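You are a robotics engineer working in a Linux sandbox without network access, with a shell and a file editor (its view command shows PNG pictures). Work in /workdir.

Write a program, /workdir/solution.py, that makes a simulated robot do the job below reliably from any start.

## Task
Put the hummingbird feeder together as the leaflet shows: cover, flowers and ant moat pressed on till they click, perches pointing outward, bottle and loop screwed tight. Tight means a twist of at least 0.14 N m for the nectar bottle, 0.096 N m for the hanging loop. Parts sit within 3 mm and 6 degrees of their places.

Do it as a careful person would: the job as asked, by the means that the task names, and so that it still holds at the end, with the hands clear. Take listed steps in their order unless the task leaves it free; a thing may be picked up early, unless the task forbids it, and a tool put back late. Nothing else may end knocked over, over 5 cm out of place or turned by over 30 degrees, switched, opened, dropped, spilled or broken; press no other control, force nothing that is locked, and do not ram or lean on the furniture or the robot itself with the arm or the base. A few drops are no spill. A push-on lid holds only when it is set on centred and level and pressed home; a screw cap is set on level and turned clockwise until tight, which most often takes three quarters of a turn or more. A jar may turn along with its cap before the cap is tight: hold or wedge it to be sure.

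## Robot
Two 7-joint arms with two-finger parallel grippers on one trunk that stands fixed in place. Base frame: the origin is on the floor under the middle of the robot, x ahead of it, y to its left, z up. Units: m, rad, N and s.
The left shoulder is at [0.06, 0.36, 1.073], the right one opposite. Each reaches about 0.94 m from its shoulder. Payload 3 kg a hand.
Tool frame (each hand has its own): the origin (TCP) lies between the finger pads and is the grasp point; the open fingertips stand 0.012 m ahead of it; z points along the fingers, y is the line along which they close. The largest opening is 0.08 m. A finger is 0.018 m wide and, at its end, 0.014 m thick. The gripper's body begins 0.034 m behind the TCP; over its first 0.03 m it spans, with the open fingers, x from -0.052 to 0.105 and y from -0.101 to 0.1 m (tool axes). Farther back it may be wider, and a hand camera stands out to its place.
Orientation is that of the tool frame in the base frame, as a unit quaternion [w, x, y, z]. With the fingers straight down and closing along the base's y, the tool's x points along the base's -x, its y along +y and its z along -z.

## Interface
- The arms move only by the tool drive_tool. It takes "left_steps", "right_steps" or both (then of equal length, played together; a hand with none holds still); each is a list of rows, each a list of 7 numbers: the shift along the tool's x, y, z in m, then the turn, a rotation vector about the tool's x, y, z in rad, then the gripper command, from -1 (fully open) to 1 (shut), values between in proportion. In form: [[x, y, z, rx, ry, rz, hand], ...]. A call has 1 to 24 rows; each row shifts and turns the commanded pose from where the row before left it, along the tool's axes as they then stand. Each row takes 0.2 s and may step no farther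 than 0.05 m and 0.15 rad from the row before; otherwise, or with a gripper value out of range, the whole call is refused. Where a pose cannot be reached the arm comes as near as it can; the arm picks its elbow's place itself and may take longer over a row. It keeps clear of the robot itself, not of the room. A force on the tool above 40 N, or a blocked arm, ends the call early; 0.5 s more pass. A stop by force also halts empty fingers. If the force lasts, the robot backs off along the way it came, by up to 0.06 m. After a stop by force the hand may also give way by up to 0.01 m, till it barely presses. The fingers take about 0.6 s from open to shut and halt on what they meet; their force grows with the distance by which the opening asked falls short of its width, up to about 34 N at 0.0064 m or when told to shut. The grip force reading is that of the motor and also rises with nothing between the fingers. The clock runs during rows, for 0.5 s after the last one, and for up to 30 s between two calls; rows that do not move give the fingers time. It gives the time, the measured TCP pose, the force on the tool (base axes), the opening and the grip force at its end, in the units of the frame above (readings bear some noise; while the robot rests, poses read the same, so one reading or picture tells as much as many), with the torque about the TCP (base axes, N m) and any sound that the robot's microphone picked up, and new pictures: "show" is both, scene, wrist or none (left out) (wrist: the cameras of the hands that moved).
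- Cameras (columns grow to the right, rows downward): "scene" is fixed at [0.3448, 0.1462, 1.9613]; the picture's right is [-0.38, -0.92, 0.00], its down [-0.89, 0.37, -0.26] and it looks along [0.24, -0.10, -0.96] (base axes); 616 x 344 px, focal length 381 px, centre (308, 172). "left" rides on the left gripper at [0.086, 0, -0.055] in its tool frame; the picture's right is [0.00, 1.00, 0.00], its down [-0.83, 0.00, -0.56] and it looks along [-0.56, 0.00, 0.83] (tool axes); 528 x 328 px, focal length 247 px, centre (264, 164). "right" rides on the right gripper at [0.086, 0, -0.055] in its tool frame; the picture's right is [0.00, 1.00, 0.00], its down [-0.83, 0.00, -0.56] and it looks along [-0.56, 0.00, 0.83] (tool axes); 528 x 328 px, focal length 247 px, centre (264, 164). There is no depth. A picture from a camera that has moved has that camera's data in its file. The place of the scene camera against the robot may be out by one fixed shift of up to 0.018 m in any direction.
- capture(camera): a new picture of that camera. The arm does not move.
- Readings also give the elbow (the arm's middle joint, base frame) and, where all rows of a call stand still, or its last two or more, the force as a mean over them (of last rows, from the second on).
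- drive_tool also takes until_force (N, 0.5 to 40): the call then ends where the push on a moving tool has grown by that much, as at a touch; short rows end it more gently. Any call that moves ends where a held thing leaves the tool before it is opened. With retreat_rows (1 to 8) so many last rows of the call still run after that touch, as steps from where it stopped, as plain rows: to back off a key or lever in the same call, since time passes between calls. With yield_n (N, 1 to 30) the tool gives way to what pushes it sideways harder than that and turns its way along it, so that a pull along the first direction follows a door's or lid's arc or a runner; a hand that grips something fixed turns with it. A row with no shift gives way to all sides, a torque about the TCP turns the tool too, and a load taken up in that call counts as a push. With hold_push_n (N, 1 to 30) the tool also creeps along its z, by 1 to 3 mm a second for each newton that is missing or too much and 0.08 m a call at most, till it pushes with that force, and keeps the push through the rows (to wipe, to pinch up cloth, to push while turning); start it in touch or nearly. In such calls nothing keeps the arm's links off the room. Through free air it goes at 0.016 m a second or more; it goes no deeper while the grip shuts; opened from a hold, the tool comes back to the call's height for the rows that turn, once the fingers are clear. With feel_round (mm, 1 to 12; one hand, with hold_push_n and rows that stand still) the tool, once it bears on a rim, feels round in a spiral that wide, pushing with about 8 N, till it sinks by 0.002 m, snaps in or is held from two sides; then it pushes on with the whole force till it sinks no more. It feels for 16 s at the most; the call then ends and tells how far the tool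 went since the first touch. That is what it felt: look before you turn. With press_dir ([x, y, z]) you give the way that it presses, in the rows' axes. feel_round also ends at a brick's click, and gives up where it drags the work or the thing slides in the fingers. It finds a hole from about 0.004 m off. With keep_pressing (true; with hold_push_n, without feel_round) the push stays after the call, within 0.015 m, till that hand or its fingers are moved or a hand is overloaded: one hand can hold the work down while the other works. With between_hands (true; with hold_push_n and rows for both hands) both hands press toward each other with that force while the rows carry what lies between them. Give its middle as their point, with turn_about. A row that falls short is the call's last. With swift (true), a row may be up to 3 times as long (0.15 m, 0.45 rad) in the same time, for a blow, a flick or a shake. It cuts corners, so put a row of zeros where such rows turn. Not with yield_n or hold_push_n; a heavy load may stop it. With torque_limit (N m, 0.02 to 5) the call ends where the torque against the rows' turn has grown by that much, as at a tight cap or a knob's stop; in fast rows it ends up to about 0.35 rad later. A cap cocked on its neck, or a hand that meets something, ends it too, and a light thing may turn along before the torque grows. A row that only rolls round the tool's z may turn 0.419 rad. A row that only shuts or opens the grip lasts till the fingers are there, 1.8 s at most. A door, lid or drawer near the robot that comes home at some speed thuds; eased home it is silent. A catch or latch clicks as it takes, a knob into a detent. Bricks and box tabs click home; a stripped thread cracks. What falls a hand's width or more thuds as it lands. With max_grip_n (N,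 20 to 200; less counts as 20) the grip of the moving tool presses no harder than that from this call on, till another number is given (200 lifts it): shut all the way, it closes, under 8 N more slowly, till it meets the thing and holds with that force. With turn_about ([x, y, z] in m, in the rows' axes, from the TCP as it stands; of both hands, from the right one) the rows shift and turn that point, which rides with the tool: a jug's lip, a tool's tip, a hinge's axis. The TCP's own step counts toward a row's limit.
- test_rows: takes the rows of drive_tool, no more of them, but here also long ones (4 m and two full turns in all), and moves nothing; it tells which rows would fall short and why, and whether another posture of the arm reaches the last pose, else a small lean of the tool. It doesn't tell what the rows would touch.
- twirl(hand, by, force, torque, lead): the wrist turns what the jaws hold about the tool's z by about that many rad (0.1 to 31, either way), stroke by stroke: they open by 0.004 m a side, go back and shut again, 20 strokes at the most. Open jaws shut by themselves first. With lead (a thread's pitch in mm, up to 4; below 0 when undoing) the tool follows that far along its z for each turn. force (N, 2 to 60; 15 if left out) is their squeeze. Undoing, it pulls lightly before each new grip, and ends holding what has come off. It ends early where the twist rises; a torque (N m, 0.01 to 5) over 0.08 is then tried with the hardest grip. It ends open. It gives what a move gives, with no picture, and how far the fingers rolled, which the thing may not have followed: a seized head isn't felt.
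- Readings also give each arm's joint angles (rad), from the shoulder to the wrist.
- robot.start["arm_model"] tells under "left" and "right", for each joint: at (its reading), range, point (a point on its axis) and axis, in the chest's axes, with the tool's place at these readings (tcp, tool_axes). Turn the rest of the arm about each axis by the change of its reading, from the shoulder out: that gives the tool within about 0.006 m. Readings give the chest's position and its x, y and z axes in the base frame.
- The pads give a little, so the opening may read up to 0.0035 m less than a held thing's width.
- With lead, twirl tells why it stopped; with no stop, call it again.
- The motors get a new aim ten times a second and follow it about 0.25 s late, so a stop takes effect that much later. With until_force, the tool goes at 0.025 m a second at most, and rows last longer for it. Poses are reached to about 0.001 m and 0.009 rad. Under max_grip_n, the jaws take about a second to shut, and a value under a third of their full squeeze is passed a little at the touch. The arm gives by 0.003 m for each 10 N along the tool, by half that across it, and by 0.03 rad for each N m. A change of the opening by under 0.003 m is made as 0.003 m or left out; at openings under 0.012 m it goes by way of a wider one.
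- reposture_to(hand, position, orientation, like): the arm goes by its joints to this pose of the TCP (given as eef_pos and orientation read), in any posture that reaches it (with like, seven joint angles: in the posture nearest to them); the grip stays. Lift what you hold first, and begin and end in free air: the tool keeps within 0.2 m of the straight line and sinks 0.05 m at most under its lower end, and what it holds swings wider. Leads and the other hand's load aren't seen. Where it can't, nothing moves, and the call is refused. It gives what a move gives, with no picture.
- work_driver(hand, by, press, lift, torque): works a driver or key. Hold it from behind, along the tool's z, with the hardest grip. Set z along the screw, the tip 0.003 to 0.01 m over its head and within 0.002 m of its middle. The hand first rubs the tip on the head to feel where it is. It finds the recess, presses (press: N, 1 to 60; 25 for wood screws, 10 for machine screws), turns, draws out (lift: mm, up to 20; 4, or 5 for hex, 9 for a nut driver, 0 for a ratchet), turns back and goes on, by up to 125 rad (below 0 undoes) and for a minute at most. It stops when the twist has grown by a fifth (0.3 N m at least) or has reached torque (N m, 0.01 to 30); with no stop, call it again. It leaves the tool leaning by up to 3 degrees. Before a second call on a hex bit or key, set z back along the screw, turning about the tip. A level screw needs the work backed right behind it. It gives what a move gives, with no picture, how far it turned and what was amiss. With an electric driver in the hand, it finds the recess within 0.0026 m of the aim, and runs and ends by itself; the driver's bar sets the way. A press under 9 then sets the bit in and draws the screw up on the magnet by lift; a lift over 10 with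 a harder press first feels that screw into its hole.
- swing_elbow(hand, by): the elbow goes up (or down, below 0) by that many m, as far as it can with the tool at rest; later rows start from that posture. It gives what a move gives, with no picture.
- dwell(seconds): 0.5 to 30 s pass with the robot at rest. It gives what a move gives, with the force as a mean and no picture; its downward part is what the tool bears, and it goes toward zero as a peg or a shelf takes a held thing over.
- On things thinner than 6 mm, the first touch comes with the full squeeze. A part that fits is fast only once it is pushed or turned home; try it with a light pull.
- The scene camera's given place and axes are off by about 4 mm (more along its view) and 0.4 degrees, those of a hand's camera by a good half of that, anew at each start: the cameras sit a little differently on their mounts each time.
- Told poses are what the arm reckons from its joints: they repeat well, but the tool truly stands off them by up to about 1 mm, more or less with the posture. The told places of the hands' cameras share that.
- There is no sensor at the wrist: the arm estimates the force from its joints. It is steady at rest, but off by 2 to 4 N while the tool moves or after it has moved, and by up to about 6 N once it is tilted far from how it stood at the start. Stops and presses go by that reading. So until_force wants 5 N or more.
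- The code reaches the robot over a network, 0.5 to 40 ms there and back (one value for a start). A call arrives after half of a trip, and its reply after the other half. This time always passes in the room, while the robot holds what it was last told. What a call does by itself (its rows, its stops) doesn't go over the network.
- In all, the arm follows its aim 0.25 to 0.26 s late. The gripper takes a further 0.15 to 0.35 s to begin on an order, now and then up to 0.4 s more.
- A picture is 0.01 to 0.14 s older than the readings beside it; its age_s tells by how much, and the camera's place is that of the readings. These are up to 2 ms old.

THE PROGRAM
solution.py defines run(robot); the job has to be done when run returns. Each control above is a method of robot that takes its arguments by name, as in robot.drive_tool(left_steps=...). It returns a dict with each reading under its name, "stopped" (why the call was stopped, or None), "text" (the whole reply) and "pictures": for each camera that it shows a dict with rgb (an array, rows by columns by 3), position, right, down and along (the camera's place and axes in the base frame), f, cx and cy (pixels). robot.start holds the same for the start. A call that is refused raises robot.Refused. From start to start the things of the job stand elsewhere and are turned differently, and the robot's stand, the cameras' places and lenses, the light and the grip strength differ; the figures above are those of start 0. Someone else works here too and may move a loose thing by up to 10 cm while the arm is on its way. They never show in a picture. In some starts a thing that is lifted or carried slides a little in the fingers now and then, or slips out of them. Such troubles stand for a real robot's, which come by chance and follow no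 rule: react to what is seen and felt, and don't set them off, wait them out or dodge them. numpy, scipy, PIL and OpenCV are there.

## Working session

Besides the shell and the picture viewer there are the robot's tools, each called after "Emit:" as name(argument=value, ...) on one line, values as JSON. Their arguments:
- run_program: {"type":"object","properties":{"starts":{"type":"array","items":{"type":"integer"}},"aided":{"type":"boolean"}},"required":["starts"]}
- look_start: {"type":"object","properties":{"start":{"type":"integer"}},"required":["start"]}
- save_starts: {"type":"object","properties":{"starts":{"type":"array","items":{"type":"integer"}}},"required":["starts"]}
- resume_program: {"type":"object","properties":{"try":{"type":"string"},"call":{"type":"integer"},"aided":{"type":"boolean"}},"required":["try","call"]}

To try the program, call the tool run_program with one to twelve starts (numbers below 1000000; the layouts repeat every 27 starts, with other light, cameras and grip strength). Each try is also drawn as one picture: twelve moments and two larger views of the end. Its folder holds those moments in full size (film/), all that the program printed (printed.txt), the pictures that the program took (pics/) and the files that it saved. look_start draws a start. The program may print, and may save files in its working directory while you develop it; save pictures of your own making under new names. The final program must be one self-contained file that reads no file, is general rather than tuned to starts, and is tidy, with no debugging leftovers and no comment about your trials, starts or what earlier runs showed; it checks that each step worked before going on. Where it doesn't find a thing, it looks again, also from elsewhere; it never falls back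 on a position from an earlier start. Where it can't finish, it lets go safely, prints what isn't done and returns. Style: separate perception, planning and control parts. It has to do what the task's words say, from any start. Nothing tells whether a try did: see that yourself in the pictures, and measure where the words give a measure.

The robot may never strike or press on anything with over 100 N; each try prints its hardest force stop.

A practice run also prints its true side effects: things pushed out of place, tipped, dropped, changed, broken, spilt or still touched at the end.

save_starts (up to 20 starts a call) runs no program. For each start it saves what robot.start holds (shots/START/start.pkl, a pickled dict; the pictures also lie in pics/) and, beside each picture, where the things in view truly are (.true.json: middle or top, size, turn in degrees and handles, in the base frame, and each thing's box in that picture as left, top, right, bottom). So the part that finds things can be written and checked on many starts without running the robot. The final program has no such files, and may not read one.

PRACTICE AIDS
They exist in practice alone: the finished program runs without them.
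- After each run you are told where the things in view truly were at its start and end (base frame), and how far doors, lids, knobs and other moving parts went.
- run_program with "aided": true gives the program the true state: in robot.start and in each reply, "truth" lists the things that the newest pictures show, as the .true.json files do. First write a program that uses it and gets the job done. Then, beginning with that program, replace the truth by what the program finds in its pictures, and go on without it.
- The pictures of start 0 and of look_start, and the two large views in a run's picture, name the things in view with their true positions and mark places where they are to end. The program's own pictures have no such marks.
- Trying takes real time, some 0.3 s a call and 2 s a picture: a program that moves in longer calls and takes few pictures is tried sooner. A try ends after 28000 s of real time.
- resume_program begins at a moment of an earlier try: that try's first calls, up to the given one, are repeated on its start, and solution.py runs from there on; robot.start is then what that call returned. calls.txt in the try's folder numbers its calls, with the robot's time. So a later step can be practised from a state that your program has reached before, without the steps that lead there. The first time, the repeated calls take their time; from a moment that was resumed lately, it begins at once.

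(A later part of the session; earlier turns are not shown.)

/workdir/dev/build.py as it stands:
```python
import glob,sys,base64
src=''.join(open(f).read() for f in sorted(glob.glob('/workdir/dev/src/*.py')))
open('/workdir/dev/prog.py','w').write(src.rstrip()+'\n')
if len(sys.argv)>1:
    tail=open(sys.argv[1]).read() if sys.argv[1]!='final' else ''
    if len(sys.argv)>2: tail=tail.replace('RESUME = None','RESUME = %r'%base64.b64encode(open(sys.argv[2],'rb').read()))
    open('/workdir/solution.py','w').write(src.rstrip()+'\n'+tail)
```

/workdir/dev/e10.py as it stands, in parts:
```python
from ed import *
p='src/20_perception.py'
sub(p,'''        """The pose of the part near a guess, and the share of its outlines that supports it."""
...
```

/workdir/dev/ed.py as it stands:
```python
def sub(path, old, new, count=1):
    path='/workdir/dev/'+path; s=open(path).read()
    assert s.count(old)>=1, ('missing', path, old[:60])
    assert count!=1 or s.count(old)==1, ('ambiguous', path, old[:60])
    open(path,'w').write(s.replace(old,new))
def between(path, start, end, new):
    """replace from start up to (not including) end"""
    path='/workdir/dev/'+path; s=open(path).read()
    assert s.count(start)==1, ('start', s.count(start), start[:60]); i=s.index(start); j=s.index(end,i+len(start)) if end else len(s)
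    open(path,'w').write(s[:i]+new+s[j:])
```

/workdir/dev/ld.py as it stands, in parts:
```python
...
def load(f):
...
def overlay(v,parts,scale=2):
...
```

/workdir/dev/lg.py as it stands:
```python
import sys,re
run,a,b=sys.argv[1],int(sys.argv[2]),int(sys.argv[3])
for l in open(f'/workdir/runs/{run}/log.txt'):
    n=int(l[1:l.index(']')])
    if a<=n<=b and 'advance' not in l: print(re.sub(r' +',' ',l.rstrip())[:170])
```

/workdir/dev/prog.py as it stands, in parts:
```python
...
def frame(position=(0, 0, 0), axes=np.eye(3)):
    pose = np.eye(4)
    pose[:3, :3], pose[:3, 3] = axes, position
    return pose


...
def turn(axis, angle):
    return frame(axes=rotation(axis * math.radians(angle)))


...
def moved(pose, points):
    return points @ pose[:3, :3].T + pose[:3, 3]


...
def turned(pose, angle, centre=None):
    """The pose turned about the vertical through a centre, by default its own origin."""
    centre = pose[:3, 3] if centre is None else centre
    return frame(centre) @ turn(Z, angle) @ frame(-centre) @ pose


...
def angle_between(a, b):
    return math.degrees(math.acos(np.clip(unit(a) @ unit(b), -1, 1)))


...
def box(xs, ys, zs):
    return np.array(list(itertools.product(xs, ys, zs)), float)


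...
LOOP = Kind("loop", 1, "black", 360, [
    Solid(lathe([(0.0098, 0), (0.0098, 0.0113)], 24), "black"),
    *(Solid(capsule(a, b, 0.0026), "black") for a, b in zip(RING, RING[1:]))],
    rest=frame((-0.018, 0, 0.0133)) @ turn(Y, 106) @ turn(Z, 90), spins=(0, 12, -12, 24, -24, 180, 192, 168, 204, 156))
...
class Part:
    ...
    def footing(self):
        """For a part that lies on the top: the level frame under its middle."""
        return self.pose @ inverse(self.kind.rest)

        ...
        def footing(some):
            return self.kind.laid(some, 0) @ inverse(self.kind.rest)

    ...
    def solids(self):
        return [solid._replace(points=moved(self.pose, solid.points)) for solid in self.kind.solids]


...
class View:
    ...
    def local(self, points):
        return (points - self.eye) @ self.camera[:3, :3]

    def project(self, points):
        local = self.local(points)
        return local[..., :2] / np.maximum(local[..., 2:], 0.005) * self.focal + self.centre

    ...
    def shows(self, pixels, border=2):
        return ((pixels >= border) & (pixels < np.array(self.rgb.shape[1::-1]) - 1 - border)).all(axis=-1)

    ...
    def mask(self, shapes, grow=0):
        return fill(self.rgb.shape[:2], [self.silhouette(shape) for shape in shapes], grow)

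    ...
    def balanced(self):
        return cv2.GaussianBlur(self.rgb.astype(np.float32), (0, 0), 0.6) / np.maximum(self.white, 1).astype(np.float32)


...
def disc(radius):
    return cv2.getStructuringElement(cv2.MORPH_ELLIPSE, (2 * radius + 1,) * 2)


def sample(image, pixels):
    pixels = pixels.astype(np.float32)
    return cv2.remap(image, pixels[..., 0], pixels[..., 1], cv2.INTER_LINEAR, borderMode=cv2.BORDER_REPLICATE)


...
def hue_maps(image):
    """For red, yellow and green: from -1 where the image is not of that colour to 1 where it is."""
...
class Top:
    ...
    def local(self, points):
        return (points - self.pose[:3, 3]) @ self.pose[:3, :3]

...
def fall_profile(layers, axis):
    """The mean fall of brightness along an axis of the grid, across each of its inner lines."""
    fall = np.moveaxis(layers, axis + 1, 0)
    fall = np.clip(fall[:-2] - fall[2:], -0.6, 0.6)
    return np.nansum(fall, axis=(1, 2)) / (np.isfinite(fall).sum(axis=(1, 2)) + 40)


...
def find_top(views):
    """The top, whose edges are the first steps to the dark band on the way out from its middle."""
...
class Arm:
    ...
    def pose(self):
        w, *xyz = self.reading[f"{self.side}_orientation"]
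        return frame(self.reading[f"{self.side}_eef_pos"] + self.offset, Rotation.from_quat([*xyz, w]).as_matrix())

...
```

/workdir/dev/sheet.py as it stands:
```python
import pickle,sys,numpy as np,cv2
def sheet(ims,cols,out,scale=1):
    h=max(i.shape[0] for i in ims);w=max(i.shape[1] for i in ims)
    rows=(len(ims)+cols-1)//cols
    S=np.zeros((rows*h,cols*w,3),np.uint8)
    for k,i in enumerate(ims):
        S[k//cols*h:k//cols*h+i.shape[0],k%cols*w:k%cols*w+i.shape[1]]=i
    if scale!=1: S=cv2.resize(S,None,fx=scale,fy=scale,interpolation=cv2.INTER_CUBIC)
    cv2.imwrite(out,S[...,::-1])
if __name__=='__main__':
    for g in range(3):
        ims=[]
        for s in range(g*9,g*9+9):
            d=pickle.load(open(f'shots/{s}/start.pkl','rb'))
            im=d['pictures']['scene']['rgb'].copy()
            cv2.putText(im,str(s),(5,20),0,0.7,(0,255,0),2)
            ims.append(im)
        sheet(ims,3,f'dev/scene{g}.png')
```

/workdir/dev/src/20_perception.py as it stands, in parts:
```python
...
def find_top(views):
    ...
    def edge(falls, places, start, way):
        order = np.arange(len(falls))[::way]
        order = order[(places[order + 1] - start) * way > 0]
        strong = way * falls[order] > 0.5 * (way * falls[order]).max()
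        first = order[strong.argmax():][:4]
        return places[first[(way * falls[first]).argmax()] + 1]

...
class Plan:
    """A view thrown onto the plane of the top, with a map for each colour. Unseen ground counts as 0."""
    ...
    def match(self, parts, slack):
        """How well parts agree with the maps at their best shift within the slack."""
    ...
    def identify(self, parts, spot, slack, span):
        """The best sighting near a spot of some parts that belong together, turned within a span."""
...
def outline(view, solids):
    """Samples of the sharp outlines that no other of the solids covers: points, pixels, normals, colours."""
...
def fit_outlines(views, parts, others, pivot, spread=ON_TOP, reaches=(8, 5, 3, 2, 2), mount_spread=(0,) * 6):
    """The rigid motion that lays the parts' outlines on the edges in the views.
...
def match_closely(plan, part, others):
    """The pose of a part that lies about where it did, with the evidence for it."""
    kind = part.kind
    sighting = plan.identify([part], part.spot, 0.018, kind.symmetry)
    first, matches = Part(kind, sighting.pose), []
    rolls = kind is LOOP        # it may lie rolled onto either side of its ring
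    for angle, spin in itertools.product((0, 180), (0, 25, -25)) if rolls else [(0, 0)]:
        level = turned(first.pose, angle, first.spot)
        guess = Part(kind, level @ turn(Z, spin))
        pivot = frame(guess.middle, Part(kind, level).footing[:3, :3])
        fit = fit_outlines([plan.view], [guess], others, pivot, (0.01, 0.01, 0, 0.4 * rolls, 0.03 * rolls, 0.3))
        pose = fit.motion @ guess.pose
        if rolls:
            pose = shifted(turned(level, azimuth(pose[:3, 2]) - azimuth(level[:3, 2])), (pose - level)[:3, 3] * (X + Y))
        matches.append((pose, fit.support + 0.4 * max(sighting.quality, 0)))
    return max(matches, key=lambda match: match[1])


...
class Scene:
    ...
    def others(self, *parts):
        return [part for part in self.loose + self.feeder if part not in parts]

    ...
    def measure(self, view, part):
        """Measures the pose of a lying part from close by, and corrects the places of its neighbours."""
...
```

```bash
cd /workdir/dev; cat > q4.py <<'EOF'
import sys
from ld import *
import prog
o,truth=load(f'/workdir/runs/{sys.argv[1]}/d{int(sys.argv[2]):04d}_stock.pkl'); s,views=o[0],o[1:]
for v in views: v.white=np.median(v.rgb[::4, ::4].reshape(-1, 3), axis=0)
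fp=prog.fall_profile; rec=[]
def f(l,a):
    r=fp(l,a); rec.append((l,a,r)); return r
prog.fall_profile=f
t=find_top(views); print(t.pose[:3,3],t.size)
l,a,r=rec[-2]; ys=np.arange(-1,1,0.003)[1:-1]
for k in np.argsort(-np.abs(r))[:14]: print('%.3f %.2f'%(ys[k]+t.leaflet[:2,1].mean(),r[k]),end=' | ')
ims=[np.nan_to_num(np.exp(x)*180,nan=0).clip(0,255).astype(np.uint8)[::-1,::-1] for x in l]
cv2.imwrite('a.png',cv2.resize(np.vstack(ims),None,fx=2,fy=2))
EOF
OMP_NUM_THREADS=1 python q4.py 044_start71 17
```

```text
[ 0.61251321 -0.01543666  0.884     ] [0.423 0.345]
0.331 0.50 | 0.334 0.49 | -0.575 -0.26 | -0.572 -0.20 | -0.578 -0.19 | -0.131 0.17 | 0.328 0.17 | -0.134 0.17 | 0.343 -0.15 | -0.128 0.15 | -0.014 -0.14 | 0.340 -0.14 | -0.011 -0.14 | -0.137 0.14 | 
```

View /workdir/dev/a.png

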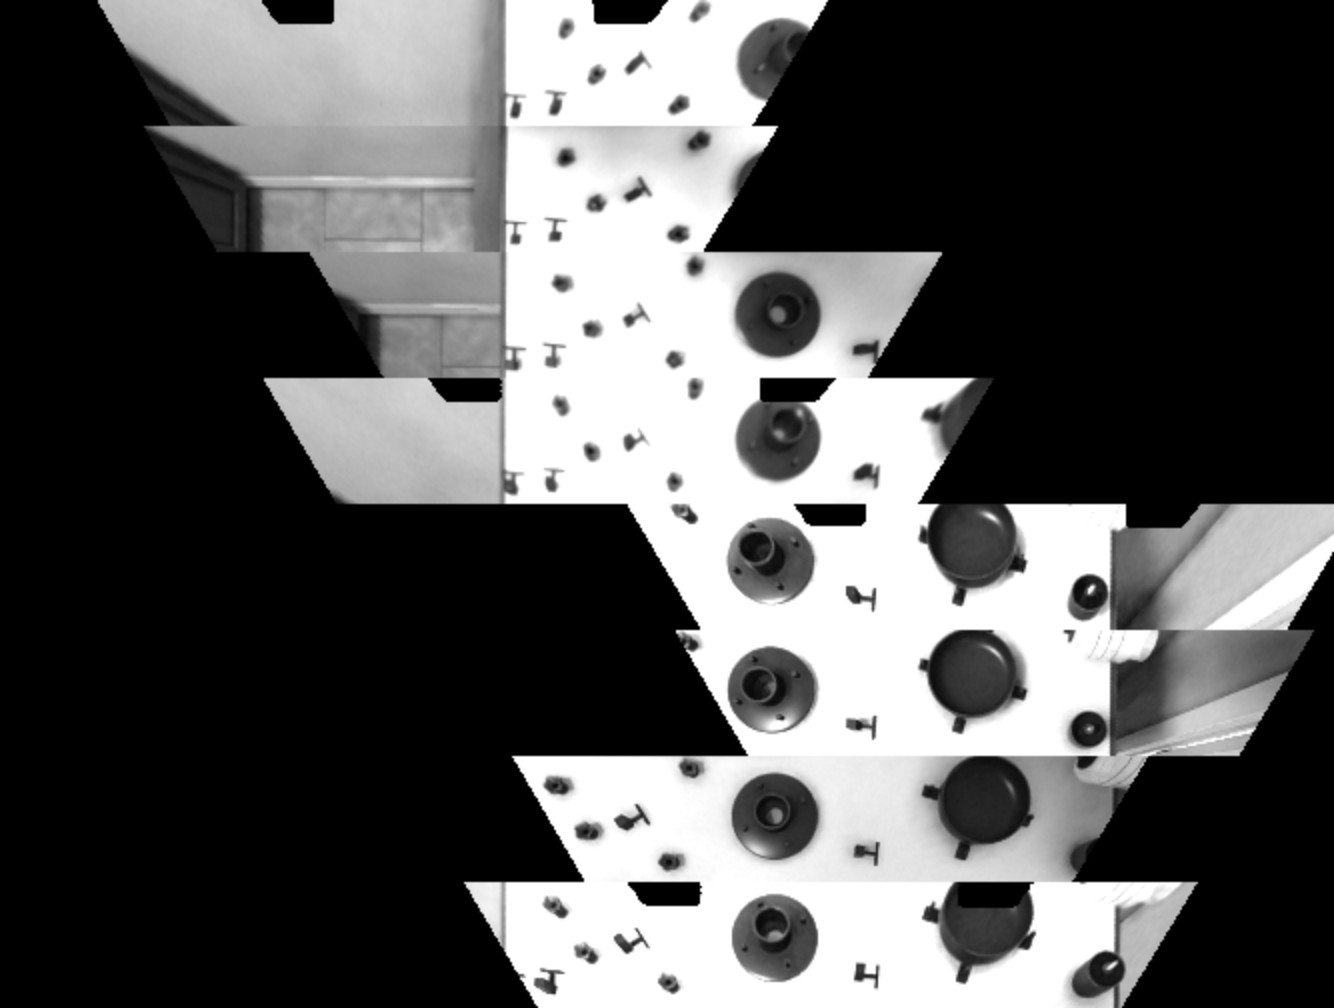

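```bash
cd /workdir/dev; cat > q5.py <<'EOF'
import sys,warnings
from ld import *
import prog
warnings.simplefilter('ignore')
runs=sorted(glob.glob('/workdir/runs/04[1-4]_*'))
k,n=int(sys.argv[1]),int(sys.argv[2])
def br(views,points,hiding,red):
    layers=[]
    for view in views:
        pixels=view.project(points); m=view.finger_mask|view.mask(hiding)
        if red: m=m|(cv2.dilate(hue_maps(view.balanced)['red'],disc(3))>0)
        hidden=sample(m.astype(np.float32),pixels)>0
        layers.append(np.where(view.shows(pixels)&~hidden,np.log(sample(view.balanced[...,2],pixels)+0.05),np.nan))
    return np.array(layers)
for r in runs[k::n]:
    fs=sorted(glob.glob(r+'/d*_stock.pkl'))
    if not fs or int(fs[0].split('/d')[-1][:4])>40: continue
    o,truth=load(fs[0]); s,views=o[0],o[1:]
    top=load(fs[-1])[0][0].top
    for v in views: v.white=np.median(v.rgb[::4, ::4].reshape(-1, 3), axis=0)
    foot=top.leaflet[:2].mean(0); xs,ys=np.arange(-0.5,0.5,0.003),np.arange(-1,1,0.003)
    pts=moved(frame(foot,top.pose[:3,:3]),box(xs,ys,(0,))).reshape(len(xs),len(ys),3)
    f,rt=-top.local(foot)[:2]; lf=rt+top.size[1]; bk=f+top.size[0]
    out=[]
    for red in (0,1):
        L=br(views,pts,[top.leaflet],red); near=(ys>-0.4)&(ys<0.1)
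        for prof,places,start,way,true in ((fall_profile(L[:,:,near],0),xs,-0.02,-1,f),(fall_profile(L[:,(xs>f+0.01)&(xs<-0.01)],1),ys,0,-1,rt),(fall_profile(L[:,(xs>f+0.01)&(xs<-0.01)],1),ys,0,1,lf),(fall_profile(L[:,:,(ys>rt+0.01)&(ys<lf-0.01)],0),xs,0.05,1,bk)):
            p=places[1:-1]; v=way*prof; ok=(p-start)*way>0; mx=v[ok].max()
            out.append('%.2f/%.2f'%(v[ok&((p-true)*way<-0.012)].max()/mx, v[np.abs(p-true)<0.008].max()/mx))
        out.append('|')
    print(r.split('/')[-1].ljust(12),top.size.round(3),' '.join(out),flush=True)
EOF
export OMP_NUM_THREADS=1; (timeout 560 python q5.py 0 2 > q1a.txt 2>&1 &  timeout 560 python q5.py 1 2 > q1b.txt 2>&1; wait); cat q1a.txt q1b.txt | sort
```

```text
041_start10  [0.411 0.894] 0.22/1.00 0.24/1.00 0.15/1.00 0.08/1.00 | 0.10/1.00 0.13/1.00 0.15/1.00 0.11/1.00 |
041_start14  [0.423 0.906] 0.16/1.00 0.28/1.00 0.27/1.00 0.07/1.00 | 0.11/1.00 0.17/1.00 0.27/1.00 0.07/1.00 |
041_start17  [0.42 0.9 ] 0.12/1.00 0.43/1.00 0.19/1.00 0.14/1.00 | 0.07/1.00 0.31/1.00 0.19/1.00 0.14/1.00 |
041_start19  [0.417 0.9  ] 0.19/1.00 0.39/1.00 0.21/1.00 0.11/1.00 | 0.13/1.00 0.25/1.00 0.21/1.00 0.11/1.00 |
041_start20  [0.411 0.891] 0.13/1.00 0.40/1.00 0.28/1.00 0.10/1.00 | 0.07/1.00 0.24/1.00 0.28/1.00 0.06/1.00 |
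041_start21  [0.417 0.906] 0.15/1.00 0.27/1.00 0.21/1.00 0.12/1.00 | 0.14/1.00 0.18/1.00 0.21/1.00 0.12/1.00 |
041_start22  [0.414 0.9  ] 0.18/1.00 0.34/1.00 0.22/1.00 0.13/1.00 | 0.12/1.00 0.23/1.00 0.22/1.00 0.13/1.00 |
041_start24  [0.414 0.9  ] 0.21/1.00 0.28/1.00 0.22/1.00 0.04/1.00 | 0.14/1.00 0.24/1.00 0.22/1.00 0.04/1.00 |
041_start25  [0.411 0.897] 0.14/1.00 0.29/1.00 0.11/1.00 0.12/1.00 | 0.11/1.00 0.28/1.00 0.11/1.00 0.04/1.00 |
041_start26  [0.414 0.888] 0.16/1.00 0.29/1.00 0.13/1.00 0.08/1.00 | 0.09/1.00 0.24/1.00 0.13/1.00 0.08/1.00 |
041_start5   [0.417 0.897] 0.16/1.00 0.31/1.00 0.20/1.00 0.26/1.00 | 0.07/1.00 0.25/1.00 0.20/1.00 0.26/1.00 |
041_start7   [0.417 0.9  ] 0.23/1.00 0.32/1.00 0.14/1.00 0.14/1.00 | 0.14/1.00 0.20/1.00 0.14/1.00 0.16/1.00 |
042_start0   [0.42  0.909] 0.15/1.00 0.29/1.00 0.25/1.00 0.08/1.00 | 0.08/1.00 0.16/1.00 0.25/1.00 0.08/1.00 |
042_start1   [0.42  0.903] 0.16/1.00 0.23/1.00 0.19/1.00 0.11/1.00 | 0.15/1.00 0.23/1.00 0.19/1.00 0.11/1.00 |
042_start11  [0.42  0.897] 0.14/1.00 0.30/1.00 0.19/1.00 0.26/1.00 | 0.16/1.00 0.14/1.00 0.19/1.00 0.26/1.00 |
042_start17  [0.42  0.897] 0.14/1.00 0.43/1.00 0.19/1.00 0.24/1.00 | 0.08/1.00 0.31/1.00 0.19/1.00 0.24/1.00 |
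042_start2   [0.417 0.894] 0.14/1.00 0.28/1.00 0.13/1.00 0.11/1.00 | 0.12/1.00 0.11/1.00 0.13/1.00 0.12/1.00 |
042_start26  [0.417 0.891] 0.15/1.00 0.33/1.00 0.12/1.00 0.19/1.00 | 0.10/1.00 0.27/1.00 0.12/1.00 0.19/1.00 |
042_start3   [0.42  0.903] 0.15/1.00 0.32/1.00 0.23/1.00 0.24/1.00 | 0.08/1.00 0.20/1.00 0.23/1.00 0.32/1.00 |
042_start4   [0.423 0.909] 0.14/1.00 0.32/1.00 0.19/1.00 0.19/1.00 | 0.08/1.00 0.22/1.00 0.19/1.00 0.06/1.00 |
042_start5   [0.417 0.897] 0.17/1.00 0.30/1.00 0.19/1.00 0.18/1.00 | 0.08/1.00 0.25/1.00 0.19/1.00 0.18/1.00 |
042_start6   [0.423 0.903] 0.11/1.00 0.36/1.00 0.33/1.00 0.44/1.00 | 0.09/1.00 0.23/1.00 0.33/1.00 0.44/1.00 |
042_start8   [0.417 0.9  ] 0.14/1.00 0.30/1.00 0.23/1.00 0.05/1.00 | 0.17/1.00 0.17/1.00 0.23/1.00 0.05/1.00 |
042_start9   [0.417 0.894] 0.18/1.00 0.35/1.00 0.25/1.00 0.09/1.00 | 0.11/1.00 0.25/1.00 0.25/1.00 0.09/1.00 |
043_start2   [0.414 0.894] 0.16/1.00 0.30/1.00 0.14/1.00 0.11/1.00 | 0.12/1.00 0.11/1.00 0.14/1.00 0.11/1.00 |
043_start27  [0.417 0.906] 0.15/1.00 0.28/1.00 0.27/1.00 0.17/1.00 | 0.09/1.00 0.19/1.00 0.27/1.00 0.17/1.00 |
043_start30  [0.417 0.906] 0.15/1.00 0.29/1.00 0.25/1.00 0.27/1.00 | 0.08/1.00 0.18/1.00 0.25/1.00 0.05/1.00 |
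043_start31  [0.414 0.897] 0.15/1.00 0.30/1.00 0.21/1.00 0.32/1.00 | 0.09/1.00 0.19/1.00 0.21/1.00 0.29/1.00 |
043_start32  [0.42  0.903] 0.18/1.00 0.29/1.00 0.20/1.00 0.12/1.00 | 0.11/1.00 0.24/1.00 0.20/1.00 0.12/1.00 |
043_start33  [0.42  0.906] 0.11/1.00 0.35/1.00 0.30/1.00 0.23/1.00 | 0.08/1.00 0.20/1.00 0.30/1.00 0.23/1.00 |
043_start39  [0.417 0.906] 0.15/1.00 0.33/1.00 0.24/1.00 0.07/1.00 | 0.17/1.00 0.33/1.00 0.24/1.00 0.07/1.00 |
043_start40  [0.414 0.9  ] 0.18/1.00 0.31/1.00 0.12/1.00 0.15/1.00 | 0.15/1.00 0.21/1.00 0.12/1.00 0.11/1.00 |
043_start42  [0.42  0.897] 0.16/1.00 0.23/1.00 0.13/1.00 0.24/1.00 | 0.12/1.00 0.20/1.00 0.13/1.00 0.24/1.00 |
043_start43  [0.417 0.9  ] 0.12/1.00 0.25/1.00 0.22/1.00 0.12/1.00 | 0.15/1.00 0.12/1.00 0.22/1.00 0.12/1.00 |
043_start45  [0.417 0.897] 0.13/1.00 0.30/1.00 0.07/1.00 0.06/1.00 | 0.12/1.00 0.21/1.00 0.07/1.00 0.11/1.00 |
043_start50  [0.42 0.9 ] 0.19/1.00 0.33/1.00 0.22/1.00 0.06/1.00 | 0.08/1.00 0.15/1.00 0.22/1.00 0.06/1.00 |
044_start55  [0.423 0.909] 0.18/1.00 0.32/1.00 0.23/1.00 0.22/1.00 | 0.19/1.00 0.30/1.00 0.23/1.00 0.22/1.00 |
044_start61  [0.417 0.903] 0.25/1.00 0.33/1.00 0.14/1.00 0.20/1.00 | 0.16/1.00 0.21/1.00 0.14/1.00 0.20/1.00 |
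044_start64  [0.42 0.9 ] 0.19/1.00 0.24/1.00 0.16/1.00 0.24/1.00 | 0.09/1.00 0.11/1.00 0.16/1.00 0.24/1.00 |
044_start68  [0.411 0.894] 0.14/1.00 0.25/1.00 0.33/1.00 0.11/1.00 | 0.10/1.00 0.17/1.00 0.33/1.00 0.11/1.00 |
044_start71  [0.423 0.909] 0.12/1.00 0.55/1.00 0.16/1.00 0.13/1.00 | 0.07/1.00 0.46/1.00 0.16/1.00 0.13/1.00 |
044_start73  [0.42  0.906] 0.20/1.00 0.43/1.00 0.21/1.00 0.15/1.00 | 0.12/1.00 0.26/1.00 0.21/1.00 0.15/1.00 |
044_start74  [0.417 0.903] 0.13/1.00 0.34/1.00 0.27/1.00 0.14/1.00 | 0.09/1.00 0.17/1.00 0.27/1.00 0.14/1.00 |
044_start75  [0.42  0.903] 0.24/1.00 0.30/1.00 0.23/1.00 0.36/1.00 | 0.21/1.00 0.23/1.00 0.23/1.00 0.36/1.00 |
044_start76  [0.42  0.903] 0.18/1.00 0.34/1.00 0.23/1.00 0.14/1.00 | 0.12/1.00 0.21/1.00 0.23/1.00 0.14/1.00 |
044_start78  [0.417 0.9  ] 0.17/1.00 0.26/1.00 0.20/1.00 0.04/1.00 | 0.11/1.00 0.22/1.00 0.20/1.00 0.04/1.00 |
044_start79  [0.417 0.894] 0.15/1.00 0.28/1.00 0.11/1.00 0.17/1.00 | 0.11/1.00 0.26/1.00 0.11/1.00 0.17/1.00 |
044_start80  [0.417 0.903] 0.18/1.00 0.31/1.00 0.16/1.00 0.23/1.00 | 0.08/1.00 0.23/1.00 0.16/1.00 0.23/1.00 |
```

```bash
cd /workdir/dev; python - <<'EOF'
from ed import *
sub('src/20_perception.py','strong = way * falls[order] > 0.5 * (way','strong = way * falls[order] > 0.7 * (way')
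EOF
python lg.py 044_start55 228 330 | cut -c1-200
```

```text
[235] held [0.7 0.5 0.4] [-0. 0. 0.2] w 0.0255 err [-2.1 1.3 -3.2] yaw -0.7 tilt 0/0 0.69/95
[235] feeder cover turn -0.2 [ 0.602 -0.0563 0.904 ] err [ 1. -0.3 -2. ] yaw 0.4 tilt 0/0 0.83/103
[240] press 6 5.6 False
[241] press 9 5.6 False
[242] text ['the left tool went since the first touch: [-0.0031, -0.0011, -0.0052]', 'stopped in row 2 (left hand): it sank and bears again, or is held from two sides; th
[242] search z 0.9312 False
[243] press 14 1.8 False
[244] press 21 1.9 False
[245] press 28 1.0 False
[246] text ['stopped in row 2 (left hand): the force on the tool passed its limit at 40 N (the readings are from after the stop); the commanded pose is now the measured o
[246] press 34 1.0 False
[248] held [-0. 0. -0.] [-0. -0. -0.] w 0.0248 err [ 0.5 1.2 -5.4] yaw -3.5 tilt 0/24 0.24/94 0.25/89 0.12/93
[248] feeder cover turn 1.0 [ 0.597 -0.0586 0.904 ] err [-1. 0.4 -2. ] yaw -0.6 tilt 0/0 0.49/135
[253] press 6 6.5 False
[254] press 9 6.3 False
[255] text ['the left tool went since the first touch: [0.001, 0.0015, -0.0066]', 'stopped in row 2 (left hand): it sank and bears again, or is held from two sides; the c
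[255] search z 0.9306 False
[256] press 14 1.2 False
[257] press 21 0.9 False
[258] text ['stopped in row 9 (left hand): the force on the tool passed its limit at 42 N (the readings are from after the stop); the commanded pose is now the measured o
[258] press 28 0.1 False
[259] press 34 -0.7 False
[262] held [ 0. 0. -0.] [ 0. -0. -0.] w 0.0245 err [ 1.7 1.2 -7.2] yaw -5.7 tilt 0/30 0.25/88 0.33/89 0.10/88
[262] feeder cover turn -0.9 [ 0.5945 -0.0587 0.904 ] err [-0.5 0.3 -2. ] yaw -1.5 tilt 0/0 0.59/123
[267] press 6 5.7 False
[268] press 9 5.7 False
[269] text ['the left tool went since the first touch: [-0.0033, -0.0005, -0.001]']
[269] search z 0.9354 False
[271] ! carry_out the flower does not go on
[271] SETBACK the flower does not go on
[295] stock top 0.882 flo[0.63 0.24] flo[0.69 0.28] flo[0.57 0.17] flo[0.53 0.26] bot[ 0.84 -0.38] moa[ 0.84 -0.24] loo[ 0.68 -0.39]
[305] inspect flower 4 askew False fitted False [0.629 0.245 0.891] lean 0 err [ 0.5 0.2 -2.8] yaw -0.9 tilt 0/0 0.34/270 0.41/270 0.41/267
[305] MOVE left flower seat cost 0.7 [0.629 0.245] -> [ 0.547 -0.059] pitch 0 t736
[307] measure flower err [ 0.3 1. -2.8] yaw -0.6 tilt 0/0 0.88/89
[316] held [0.9 0.6 0.6] [-0. 0.1 -0.8] w 0.0255 err [-2.2 0.7 -3.6] yaw -0.6 tilt 0/0 0.79/96
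[316] feeder cover turn 0.8 [ 0.594 -0.0607 0.904 ] err [-0. 0.3 -2. ] yaw -1.2 tilt 0/0 0.73/107
[318] press 6 3.8 False
[319] text ['heard: snap']
[319] press 9 -2.6 True
[322] feeder cover turn 0.0 [ 0.5927 -0.0606 0.904 ] err [-2.3 0.4 -2. ] yaw -1.2 tilt 0/0 0.46/171
[322] confirm err [-2.9 1.2 -2.3] yaw 0.3 tilt 0/0 rel -15.8 0.81/83
[322] MOVE left flower seat cost 0.7 [0.568 0.167] -> [ 0.639 -0.063] pitch 0 t774
[324] measure flower err [ 0.9 -0.3 -2.8] yaw 0.0 tilt 0/0 0.90/84
```

```bash
cd /workdir/dev; python lg.py 044_start73 600 690 | cut -c1-200; echo; python lg.py 044_start76 590 700 | cut -c1-200
```

```text
[603] measure loop err [-2.4 1.8 0.9] yaw 3.7 tilt 106/102 0.21/194 0.20/219 0.25/214
[603] MOVE right loop seat cost 1.3 [ 0.741 -0.274] -> [ 0.582 -0.516] pitch 20 t1332
[605] feeder cover turn 0.1 [ 0.5806 -0.5156 0.9078] err [-0.4 -0.6 1.8] yaw 0.2 tilt 0/0 0.67/322
[605] MOVE right loop seat cost 1.3 [ 0.741 -0.274] -> [ 0.581 -0.516] pitch 20 t1337
[609] measure loop err [0.6 2.5 0.9] yaw 169.9 tilt 106/102 0.42/135 0.57/138 0.25/147
[609] MOVE right loop lay cost 0.0 [ 0.748 -0.282] -> [ 0.755 -0.262] pitch 0 t1350
[612] measure loop err [-0.6 0.8 0.9] yaw 3.7 tilt 106/102 0.25/223 0.22/224 0.26/223
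[612] MOVE right loop seat cost 1.3 [ 0.743 -0.275] -> [ 0.581 -0.516] pitch 20 t1360
[615] measure loop err [0.8 1.4 0.9] yaw 170.4 tilt 106/102 0.56/134 0.55/137 0.29/146
[615] MOVE right loop lay cost 0.0 [ 0.748 -0.283] -> [ 0.755 -0.262] pitch 0 t1371
[618] measure loop err [-1.2 1.1 0.9] yaw 4.0 tilt 106/102 0.25/232 0.27/161 0.28/232
[618] MOVE right loop seat cost 1.3 [ 0.742 -0.275] -> [ 0.581 -0.516] pitch 20 t1382
[621] measure loop err [0.8 2.2 0.9] yaw 170.3 tilt 106/102 0.41/143 0.56/137 0.30/130
[621] MOVE right loop lay cost 0.0 [ 0.748 -0.282] -> [ 0.755 -0.262] pitch 0 t1393
[624] measure loop err [-1.2 0.5 0.9] yaw 3.9 tilt 106/102 0.29/167 0.27/226 0.29/224
[624] MOVE right loop seat cost 1.3 [ 0.742 -0.276] -> [ 0.581 -0.516] pitch 20 t1402
[627] measure loop err [0.2 4.1 0.9] yaw -177.6 tilt 106/102 0.28/141 0.42/127 0.30/127
[627] MOVE right loop seat cost 2.7 [ 0.749 -0.28 ] -> [ 0.581 -0.516] pitch 20 t1411
[630] measure loop err [-0.8 0.9 0.9] yaw 3.7 tilt 106/102 0.22/220 0.29/214 0.18/213
[630] MOVE right loop seat cost 1.3 [ 0.743 -0.275] -> [ 0.581 -0.516] pitch 20 t1432
[630] ! carry_out there is no clear way for the arm
[630] SETBACK there is no clear way for the arm
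[651] stock top 0.886 loo[ 0.74 -0.27]
[660] inspect loop 4 askew False fitted False [ 0.743 -0.276 0.895] lean 0 err [-0.4 0.3 0.9] yaw 3.2 tilt 106/102 0.75/681 0.21/675 0.73/671
[660] MOVE right loop seat cost 1.3 [ 0.743 -0.276] -> [ 0.583 -0.516] pitch 20 t1495
[661] call swing_elbow right [-0.2 0.6 0.4 1.5 -0.2 1.1 -2.8]
[665] feeder cover turn -0.0 [ 0.581 -0.5156 0.9078] err [-0. -0.6 1.8] yaw 0.2 tilt 0/0 0.67/332
[665] MOVE right loop seat cost 1.3 [ 0.743 -0.276] -> [ 0.581 -0.516] pitch 20 t1508
[669] measure loop err [0.1 0.1 0.9] yaw 3.8 tilt 106/102 0.52/134 0.56/133 0.29/135
[680] held [ 2.6 0.1 -0. ] [18.8 3.3 -1.3] w 0.0183 err [1.7 0.5 1.9] yaw 1.8 tilt 3/4 0.28/260 0.25/167 0.28/186
[680] feeder moat turn 0.0 [ 0.5807 -0.5169 1.0253] err [-0.3 -1.9 0.8] yaw -0.4 tilt 0/0 0.96/57
[685] press 6 8.5 False
[686] press 9 8.5 False
[687] text ['the right tool went since the first touch: [0.0027, 0.0008, -0.0059]', 'stopped in row 2 (right hand): it sank and bears again, or is held from two sides; th
[687] search z 1.0607 False
[688] press 9 2.5 False
[689] press 16 2.4 False

[594] inspect loop 4 askew False fitted False [ 0.623 -0.263 0.897] lean 0 err [ 0.7 -0.4 2.9] yaw 2.5 tilt 106/102 0.93/697 0.93/697 0.93/697
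[594] MOVE right loop lay cost 0.0 [ 0.623 -0.263] -> [ 0.61 -0.27] pitch 0 t1331
[596] measure loop err [ 0.4 -1. 2.9] yaw 3.3 tilt 106/102 0.22/203 0.25/201 0.25/199
[612] measure loop err [-1.1 0.8 2.9] yaw -3.5 tilt 106/102 0.25/217 0.22/218 0.20/220
[612] MOVE right loop seat cost 1.3 [ 0.625 -0.266] -> [ 0.624 -0.069] pitch 20 t1362
[614] feeder cover turn 0.0 [ 0.6251 -0.0676 0.9099] err [0.1 1.4 3.9] yaw -0.2 tilt 0/0 0.95/333
[614] MOVE right loop seat cost 1.3 [ 0.625 -0.266] -> [ 0.625 -0.068] pitch 20 t1367
[617] measure loop err [-0.5 0.4 2.9] yaw -3.2 tilt 106/102 0.44/126 0.31/142 0.49/135
[622] elbow off right [-0.02 0.12 0.03]
[623] elbow off right [-0.02 0.12 0.03]
[628] held [ 1. -0.4 0.2] [-14.5 3.7 0.9] w 0.0187 err [1.3 0.4 3.8] yaw -0.1 tilt 4/4 0.18/246 0.74/205 0.70/206
[628] feeder moat turn 0.0 [ 0.6255 -0.0679 1.0274] err [0.5 1.1 2.9] yaw 0.3 tilt 0/0 0.86/59
[633] press 6 2.0 False
[634] press 9 1.9 False
[635] press 16 1.8 False
[637] text ['right hand out of reach, approached as far as the arm can: row 3 (row 3: the arm is stretched; short by 0.012 m and 0.0 rad)']
[638] text ['right hand out of reach, approached as far as the arm can: row 1 (row 1: the arm is stretched; short by 0.012 m and 0.0 rad)']
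[639] text ['right hand out of reach, approached as far as the arm can: row 1 (row 1: the arm is stretched; short by 0.012 m and 0.0 rad)']
[640] text ['right hand out of reach, approached as far as the arm can: row 1 (row 1: the arm is stretched; short by 0.012 m and 0.0 rad)']
[640] ! carry_out the right arm falls short of its goal
[640] SETBACK the right arm falls short of its goal
[643] text ['right hand out of reach, approached as far as the arm can: row 1 (row 1: the arm is stretched; short by 0.024 m and 0.0 rad)']
[654] call swing_elbow right [-0.5 -0.7 0.3 2.4 0.2 1.4 -0.3]
[662] stock top 0.888
[665] feeder base turn -0.1 [ 0.6258 -0.0681 0.8879] err [-0.2 -0.1 2.8] yaw 0.2 tilt 0/0 0.98/324
[665] feeder moat turn 0.0 [ 0.6253 -0.0687 1.0276] err [-0.7 -0.7 3.1] yaw 0.2 tilt 0/0 0.61/163
[665] confirm err [-0.7 -0.7 2.2] yaw 0.5 tilt 0/0 rel -28.7 0.65/149
[672] screw 180 z 1.0835 F 15.2
[673] feeder base turn 0.0 [ 0.6253 -0.0682 0.8881] err [-0.7 -0.2 2.9] yaw 0.2 tilt 0/0 0.96/369
[680] feeder base turn -0.1 [ 0.6264 -0.0679 0.8881] err [0.4 0.1 2.9] yaw 0.1 tilt 0/0 0.96/327
[687] screw 180 z 1.0834 F 15.7
[688] feeder base turn 0.0 [ 0.6257 -0.0683 0.8881] err [-0.3 -0.3 2.9] yaw 0.2 tilt 0/0 0.95/385
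[695] feeder base turn -0.0 [ 0.6267 -0.0675 0.8881] err [0.7 0.5 2.9] yaw 0.2 tilt 0/0 0.94/344
```

```bash
cd /workdir/dev; cat > q6.py <<'EOF'
import sys
from ld import *
ims=[]
for a in sys.argv[1:]:
    run,n=a.split(':')
    o,truth=load(f'/workdir/runs/{run}/d{int(n):04d}_measure.pkl'); s,v,p=o
    c=v.project(p.middle).round().astype(int)
    s.measure(v,p)
    for parts in ([],[p]):
        im=overlay(v,parts,5); ims.append(cv2.getRectSubPix(im,(400,400),(float(c[0]*5),float(c[1]*5))))
sheet(ims,4,'/workdir/dev/a.png',1)
EOF
OMP_NUM_THREADS=1 python q6.py 044_start73:609 044_start73:612 044_start73:627 044_start73:669; grep -h "measure loop" /workdir/runs/04[2-4]*/log.txt | awk '{for(i=1;i<=NF;i++) if($i=="yaw"){y=$(i+1); if (y>30||y<-30) print}}' | grep -v "89[0-9]\.[0-9]\]\|88[0-9]\.[0-9]\]" | cut -c1-150; grep -h "measure loop" /workdir/runs/04[2-4]*/log.txt | wc -l
```

```text
[153]  measure loop err [ 0.5 -0.5  0.9] yaw -176.4 tilt 106/102 0.30/221 0.25/212 0.26/213
[721]  measure loop err [-0.4  0.5  0.9] yaw -176.7 tilt 106/102 0.33/194 0.27/190 0.34/197
[738]  measure loop err [0.8 0.3 0.9] yaw 178.3 tilt 106/106 0.27/221 0.29/218 0.33/210
[740]  measure loop err [0.5 0.1 0.9] yaw 178.1 tilt 106/106 0.32/132 0.39/124 0.54/129
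[609]  measure loop err [0.6 2.5 0.9] yaw 169.9 tilt 106/102 0.42/135 0.57/138 0.25/147
[615]  measure loop err [0.8 1.4 0.9] yaw 170.4 tilt 106/102 0.56/134 0.55/137 0.29/146
[621]  measure loop err [0.8 2.2 0.9] yaw 170.3 tilt 106/102 0.41/143 0.56/137 0.30/130
[627]  measure loop err [0.2 4.1 0.9] yaw -177.6 tilt 106/102 0.28/141 0.42/127 0.30/127
[572]  measure loop err [142.4 638.6 899. ] yaw 112.0 tilt 36/106 0.63/46
115
```

View /workdir/dev/a.png

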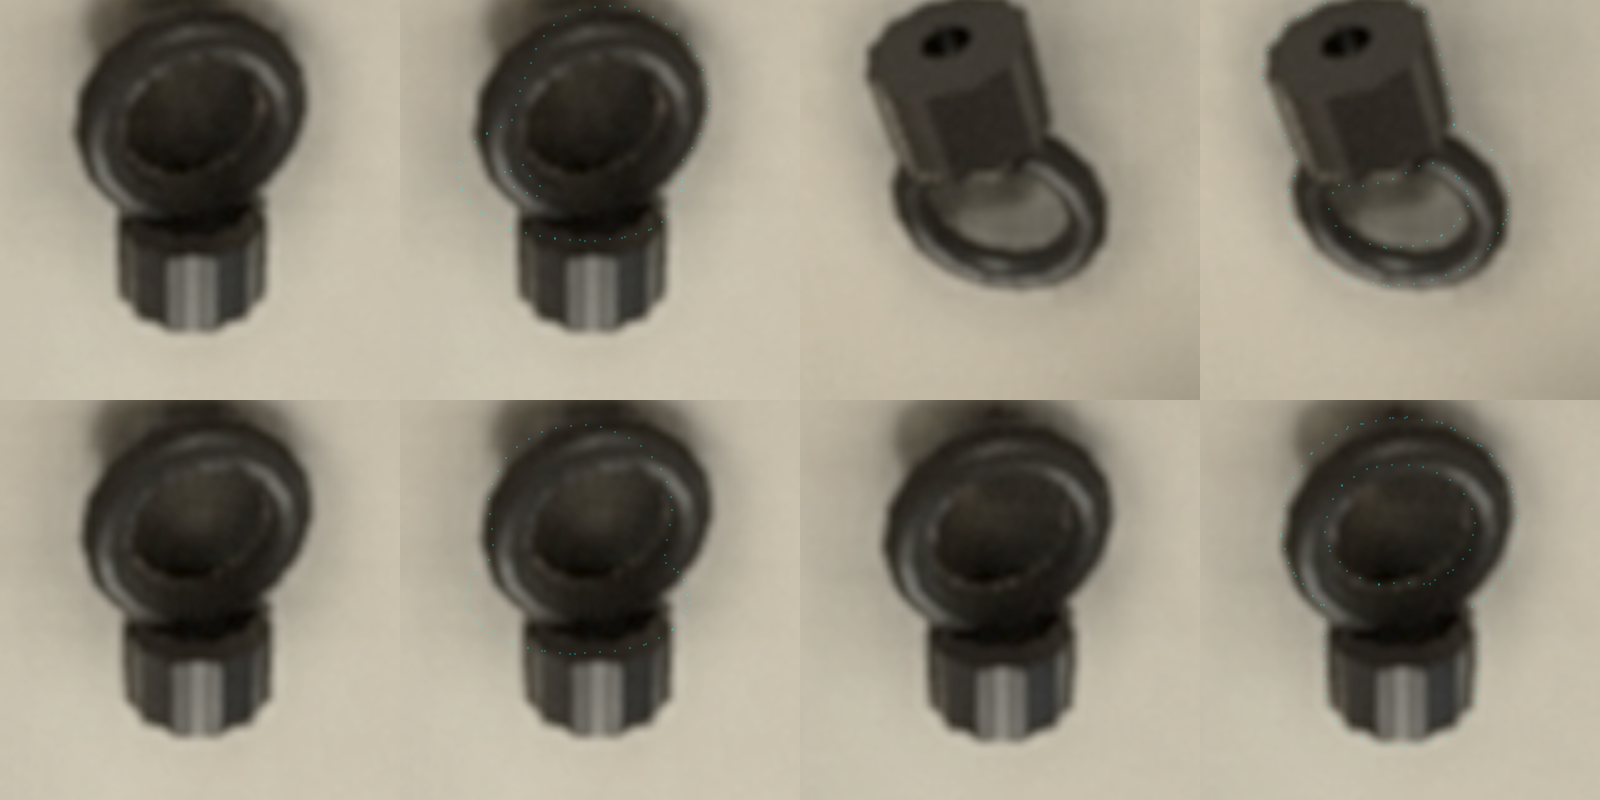

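```bash
cd /workdir/dev; cp prog.py prog_old.py; python - <<'EOF'
from ed import *
sub('src/20_perception.py','''    return max(matches, key=lambda match: match[1])
''','''    return max(matches, key=lambda match: match[1] + 0.06 * match[0][:3, 2] @ part.pose[:3, 2])     # in doubt, as it lay
''')
EOF
python build.py > /dev/null; cat > q7.py <<'EOF'
import sys,re
from ld import *
import prog,prog_old
k,n=int(sys.argv[1]),int(sys.argv[2]); cases=[]
for lf in sorted(glob.glob('/workdir/runs/04[2-4]*/log.txt')):
    if '044_start78' in lf: continue
    cases+=[(lf[:-8],int(m.group(1))) for m in re.finditer(r'\[(\d+)\]\s+measure loop',open(lf).read())]
for run,c in cases[k::n]:
    try: o,truth=load(f'{run}/d{c:04d}_measure.pkl')
    except Exception: continue
    s,v,p=o
    if p.kind is not LOOP or p.askew: continue
    plan=Plan(v,s.top,[so.points for f in s.feeder for so in f.solids()])
    prog_old.LOOP=LOOP
    a=match_closely(plan,p,s.others(p)); b=prog_old.match_closely(plan,p,s.others(p))
    fa,fb=(angle_between(x[0][:3,2],p.pose[:3,2]) for x in (a,b))
    if max(fa,fb)>25 or a[1]<0.7: print(run.split('/')[-1],c,'new %.0f %.2f old %.0f %.2f'%(fa,a[1],fb,b[1]),flush=True)
EOF
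export OMP_NUM_THREADS=1; (timeout 560 python q7.py 0 2 > q1a.txt 2>&1 &  timeout 560 python q7.py 1 2 > q1b.txt 2>&1; wait); cat q1a.txt q1b.txt | sort
```

```text
042_start0 415 new 139 1.13 old 139 1.13
043_start2 35 new 130 1.10 old 130 1.10
044_start73 609 new 145 0.82 old 145 0.82
044_start73 612 new 145 1.15 old 145 1.15
044_start73 615 new 145 0.81 old 145 0.81
044_start73 618 new 145 1.15 old 145 1.15
044_start73 621 new 145 0.81 old 145 0.81
044_start73 624 new 145 1.14 old 145 1.14
044_start73 627 new 1 0.64 old 148 0.67
044_start73 630 new 148 1.21 old 148 1.21
```

```bash
cd /workdir/dev; cat > q8.py <<'EOF'
import sys,re
from ld import *
def cands(plan, part, others):
    kind = part.kind
    sighting = plan.identify([part], part.spot, 0.018, kind.symmetry)
    first, matches = Part(kind, sighting.pose), []
    for angle, spin in itertools.product((0, 180), (0, 25, -25)):
        level = turned(first.pose, angle, first.spot)
        guess = Part(kind, level @ turn(Z, spin))
        pivot = frame(guess.middle, Part(kind, level).footing[:3, :3])
        fit = fit_outlines([plan.view], [guess], others, pivot, (0.01, 0.01, 0, 0.4, 0.03, 0.3))
        pose = fit.motion @ guess.pose
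        m=plan.match([Part(kind,pose)],0)
        matches.append((angle_between(pose[:3,2],part.pose[:3,2]),fit.support,m.score/max(m.seen,0.5*m.area),pose))
    return matches,sighting.quality
ims=[]
for a in sys.argv[1:]:
    run,n=a.split(':')
    o,truth=load(f'/workdir/runs/{run}/d{int(n):04d}_measure.pkl'); s,v,p=o
    plan=Plan(v,s.top,[so.points for f in s.feeder for so in f.solids()])
    ms,q=cands(plan,p,s.others(p))
    print(a,'q %.2f'%q,' | '.join('%.0f s%.2f m%.2f'%m[:3] for m in ms))
    c=v.project(p.middle).round().astype(int)
    if len(ims)<12:
      for m in ms:
        im=cv2.resize(v.rgb,None,fx=3,fy=3,interpolation=cv2.INTER_CUBIC); _,px,_=outline(v,Part(LOOP,m[3]).solids())
        for q in (px*3+1).round().astype(int): cv2.circle(im,tuple(q.tolist()),1,(255,0,0),-1)
        ims.append(cv2.getRectSubPix(im,(260,300),(float(c[0]*3),float(c[1]*3))))
sheet(ims,6,'/workdir/dev/a.png',1)
EOF
OMP_NUM_THREADS=1 python q8.py 044_start73:609 044_start73:669 044_start73:612 044_start73:615 044_start73:627 042_start0:415 043_start2:35 044_start76:617 044_start78:492
```

```text
044_start73:609 q 0.64 2 s0.36 m0.64 | 2 s0.30 m0.67 | 1 s0.36 m0.64 | 145 s0.42 m0.68 | 144 s0.57 m0.74 | 147 s0.25 m0.79
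044_start73:669 q 0.63 2 s0.34 m0.61 | 2 s0.60 m0.55 | 1 s0.37 m0.61 | 144 s0.52 m0.73 | 145 s0.56 m0.74 | 147 s0.29 m0.79
044_start73:612 q 0.71 147 s0.86 m0.70 | 147 s0.86 m0.71 | 147 s0.85 m0.71 | 26 s0.25 m0.55 | 21 s0.22 m0.54 | 26 s0.26 m0.48
044_start73:615 q 0.63 1 s0.34 m0.60 | 2 s0.31 m0.60 | 1 s0.37 m0.62 | 143 s0.56 m0.74 | 144 s0.55 m0.73 | 147 s0.29 m0.80
044_start73:627 q 0.64 1 s0.36 m0.61 | 1 s0.30 m0.65 | 1 s0.38 m0.60 | 147 s0.28 m0.47 | 147 s0.42 m0.66 | 144 s0.30 m0.67
042_start0:415 q 0.84 139 s0.78 m0.69 | 139 s0.79 m0.69 | 139 s0.78 m0.69 | 41 s0.30 m0.05 | 35 s0.28 m-0.04 | 32 s0.34 m0.04
043_start2:35 q 0.90 130 s0.74 m0.74 | 130 s0.73 m0.74 | 130 s0.75 m0.75 | 36 s0.34 m0.43 | 39 s0.37 m0.40 | 30 s0.30 m0.31
044_start76:617 q 0.73 2 s0.78 m0.71 | 2 s0.78 m0.71 | 2 s0.78 m0.71 | 146 s0.44 m0.70 | 145 s0.31 m0.67 | 146 s0.49 m0.79
044_start78:492 q 0.73 3 s0.84 m0.64 | 3 s0.84 m0.65 | 3 s0.84 m0.64 | 148 s0.41 m0.48 | 146 s0.34 m0.72 | 145 s0.39 m0.68
```

View /workdir/dev/a.png

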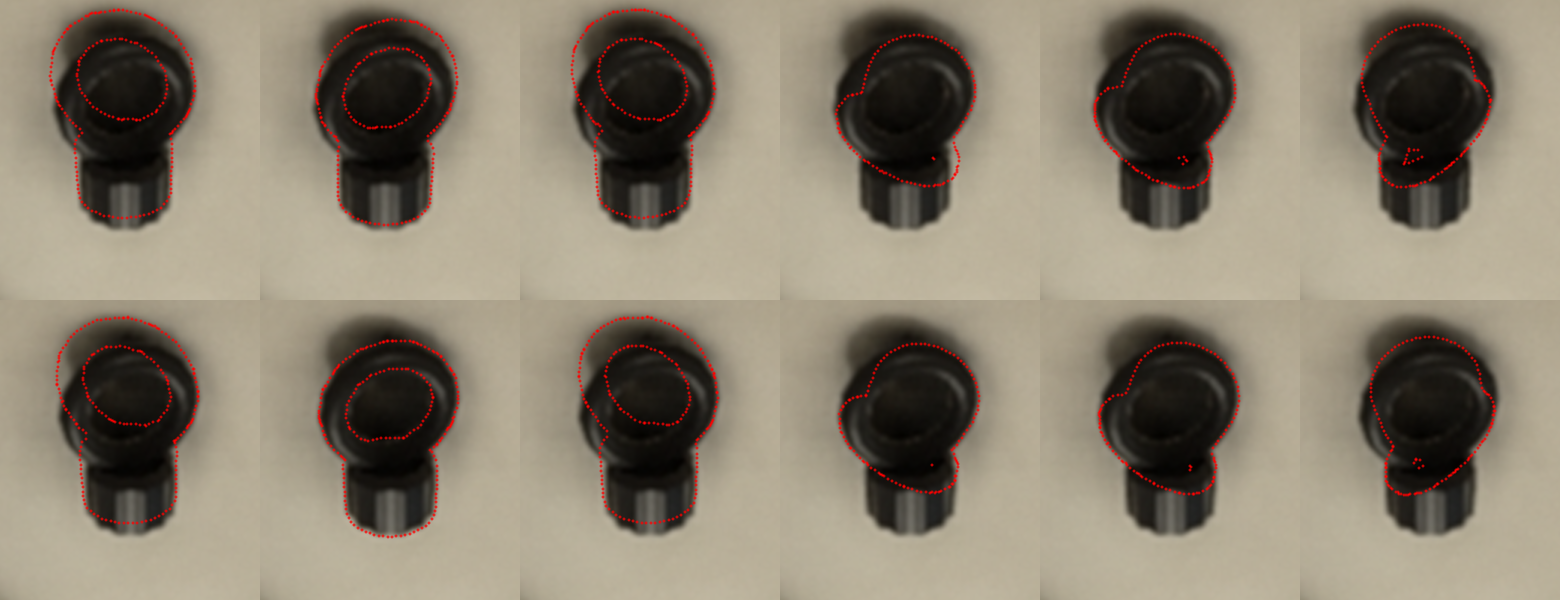

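```bash
cd /workdir/dev; python - <<'EOF'
from ed import *
sub('src/20_perception.py','''    for angle, spin in itertools.product((0, 180), (0, 25, -25)) if rolls else [(0, 0)]:
        level = turned(first.pose, angle, first.spot)
''','''    levels = (first.pose, turned(first.pose, 180, first.spot), part.pose)
    for level, spin in itertools.product(levels, (0, 25, -25)) if rolls else [(first.pose, 0)]:
''')
EOF
python build.py > /dev/null; sed -i 's/if max(fa,fb)>25 or a\[1\]<0.7:/if max(fa,fb)>25 or a[1]<0.7 or apart(a[0][:3,3],b[0][:3,3])>0.001:/; s/%.2f old %.0f %.2f.%(fa,a\[1\],fb,b\[1\])/%.2f old %.0f %.2f d %.1f'"'"'%(fa,a[1],fb,b[1],1e3*apart(a[0][:3,3],b[0][:3,3]))/' q7.py
export OMP_NUM_THREADS=1; (timeout 560 python q7.py 0 2 > q1a.txt 2>&1 &  timeout 560 python q7.py 1 2 > q1b.txt 2>&1; wait); cat q1a.txt q1b.txt | sort
```

```text
042_start0 415 new 139 1.13 old 139 1.13 d 0.0
043_start2 35 new 130 1.10 old 130 1.10 d 0.0
044_start73 609 new 0 0.86 old 145 0.82 d 36.0
044_start73 612 new 145 1.15 old 145 1.15 d 0.0
044_start73 615 new 0 0.81 old 145 0.81 d 36.1
044_start73 618 new 145 1.15 old 145 1.15 d 0.0
044_start73 621 new 0 0.82 old 145 0.81 d 36.2
044_start73 624 new 145 1.14 old 145 1.14 d 0.0
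044_start73 627 new 0 0.82 old 148 0.67 d 34.6
044_start73 630 new 148 1.21 old 148 1.21 d 0.0
```

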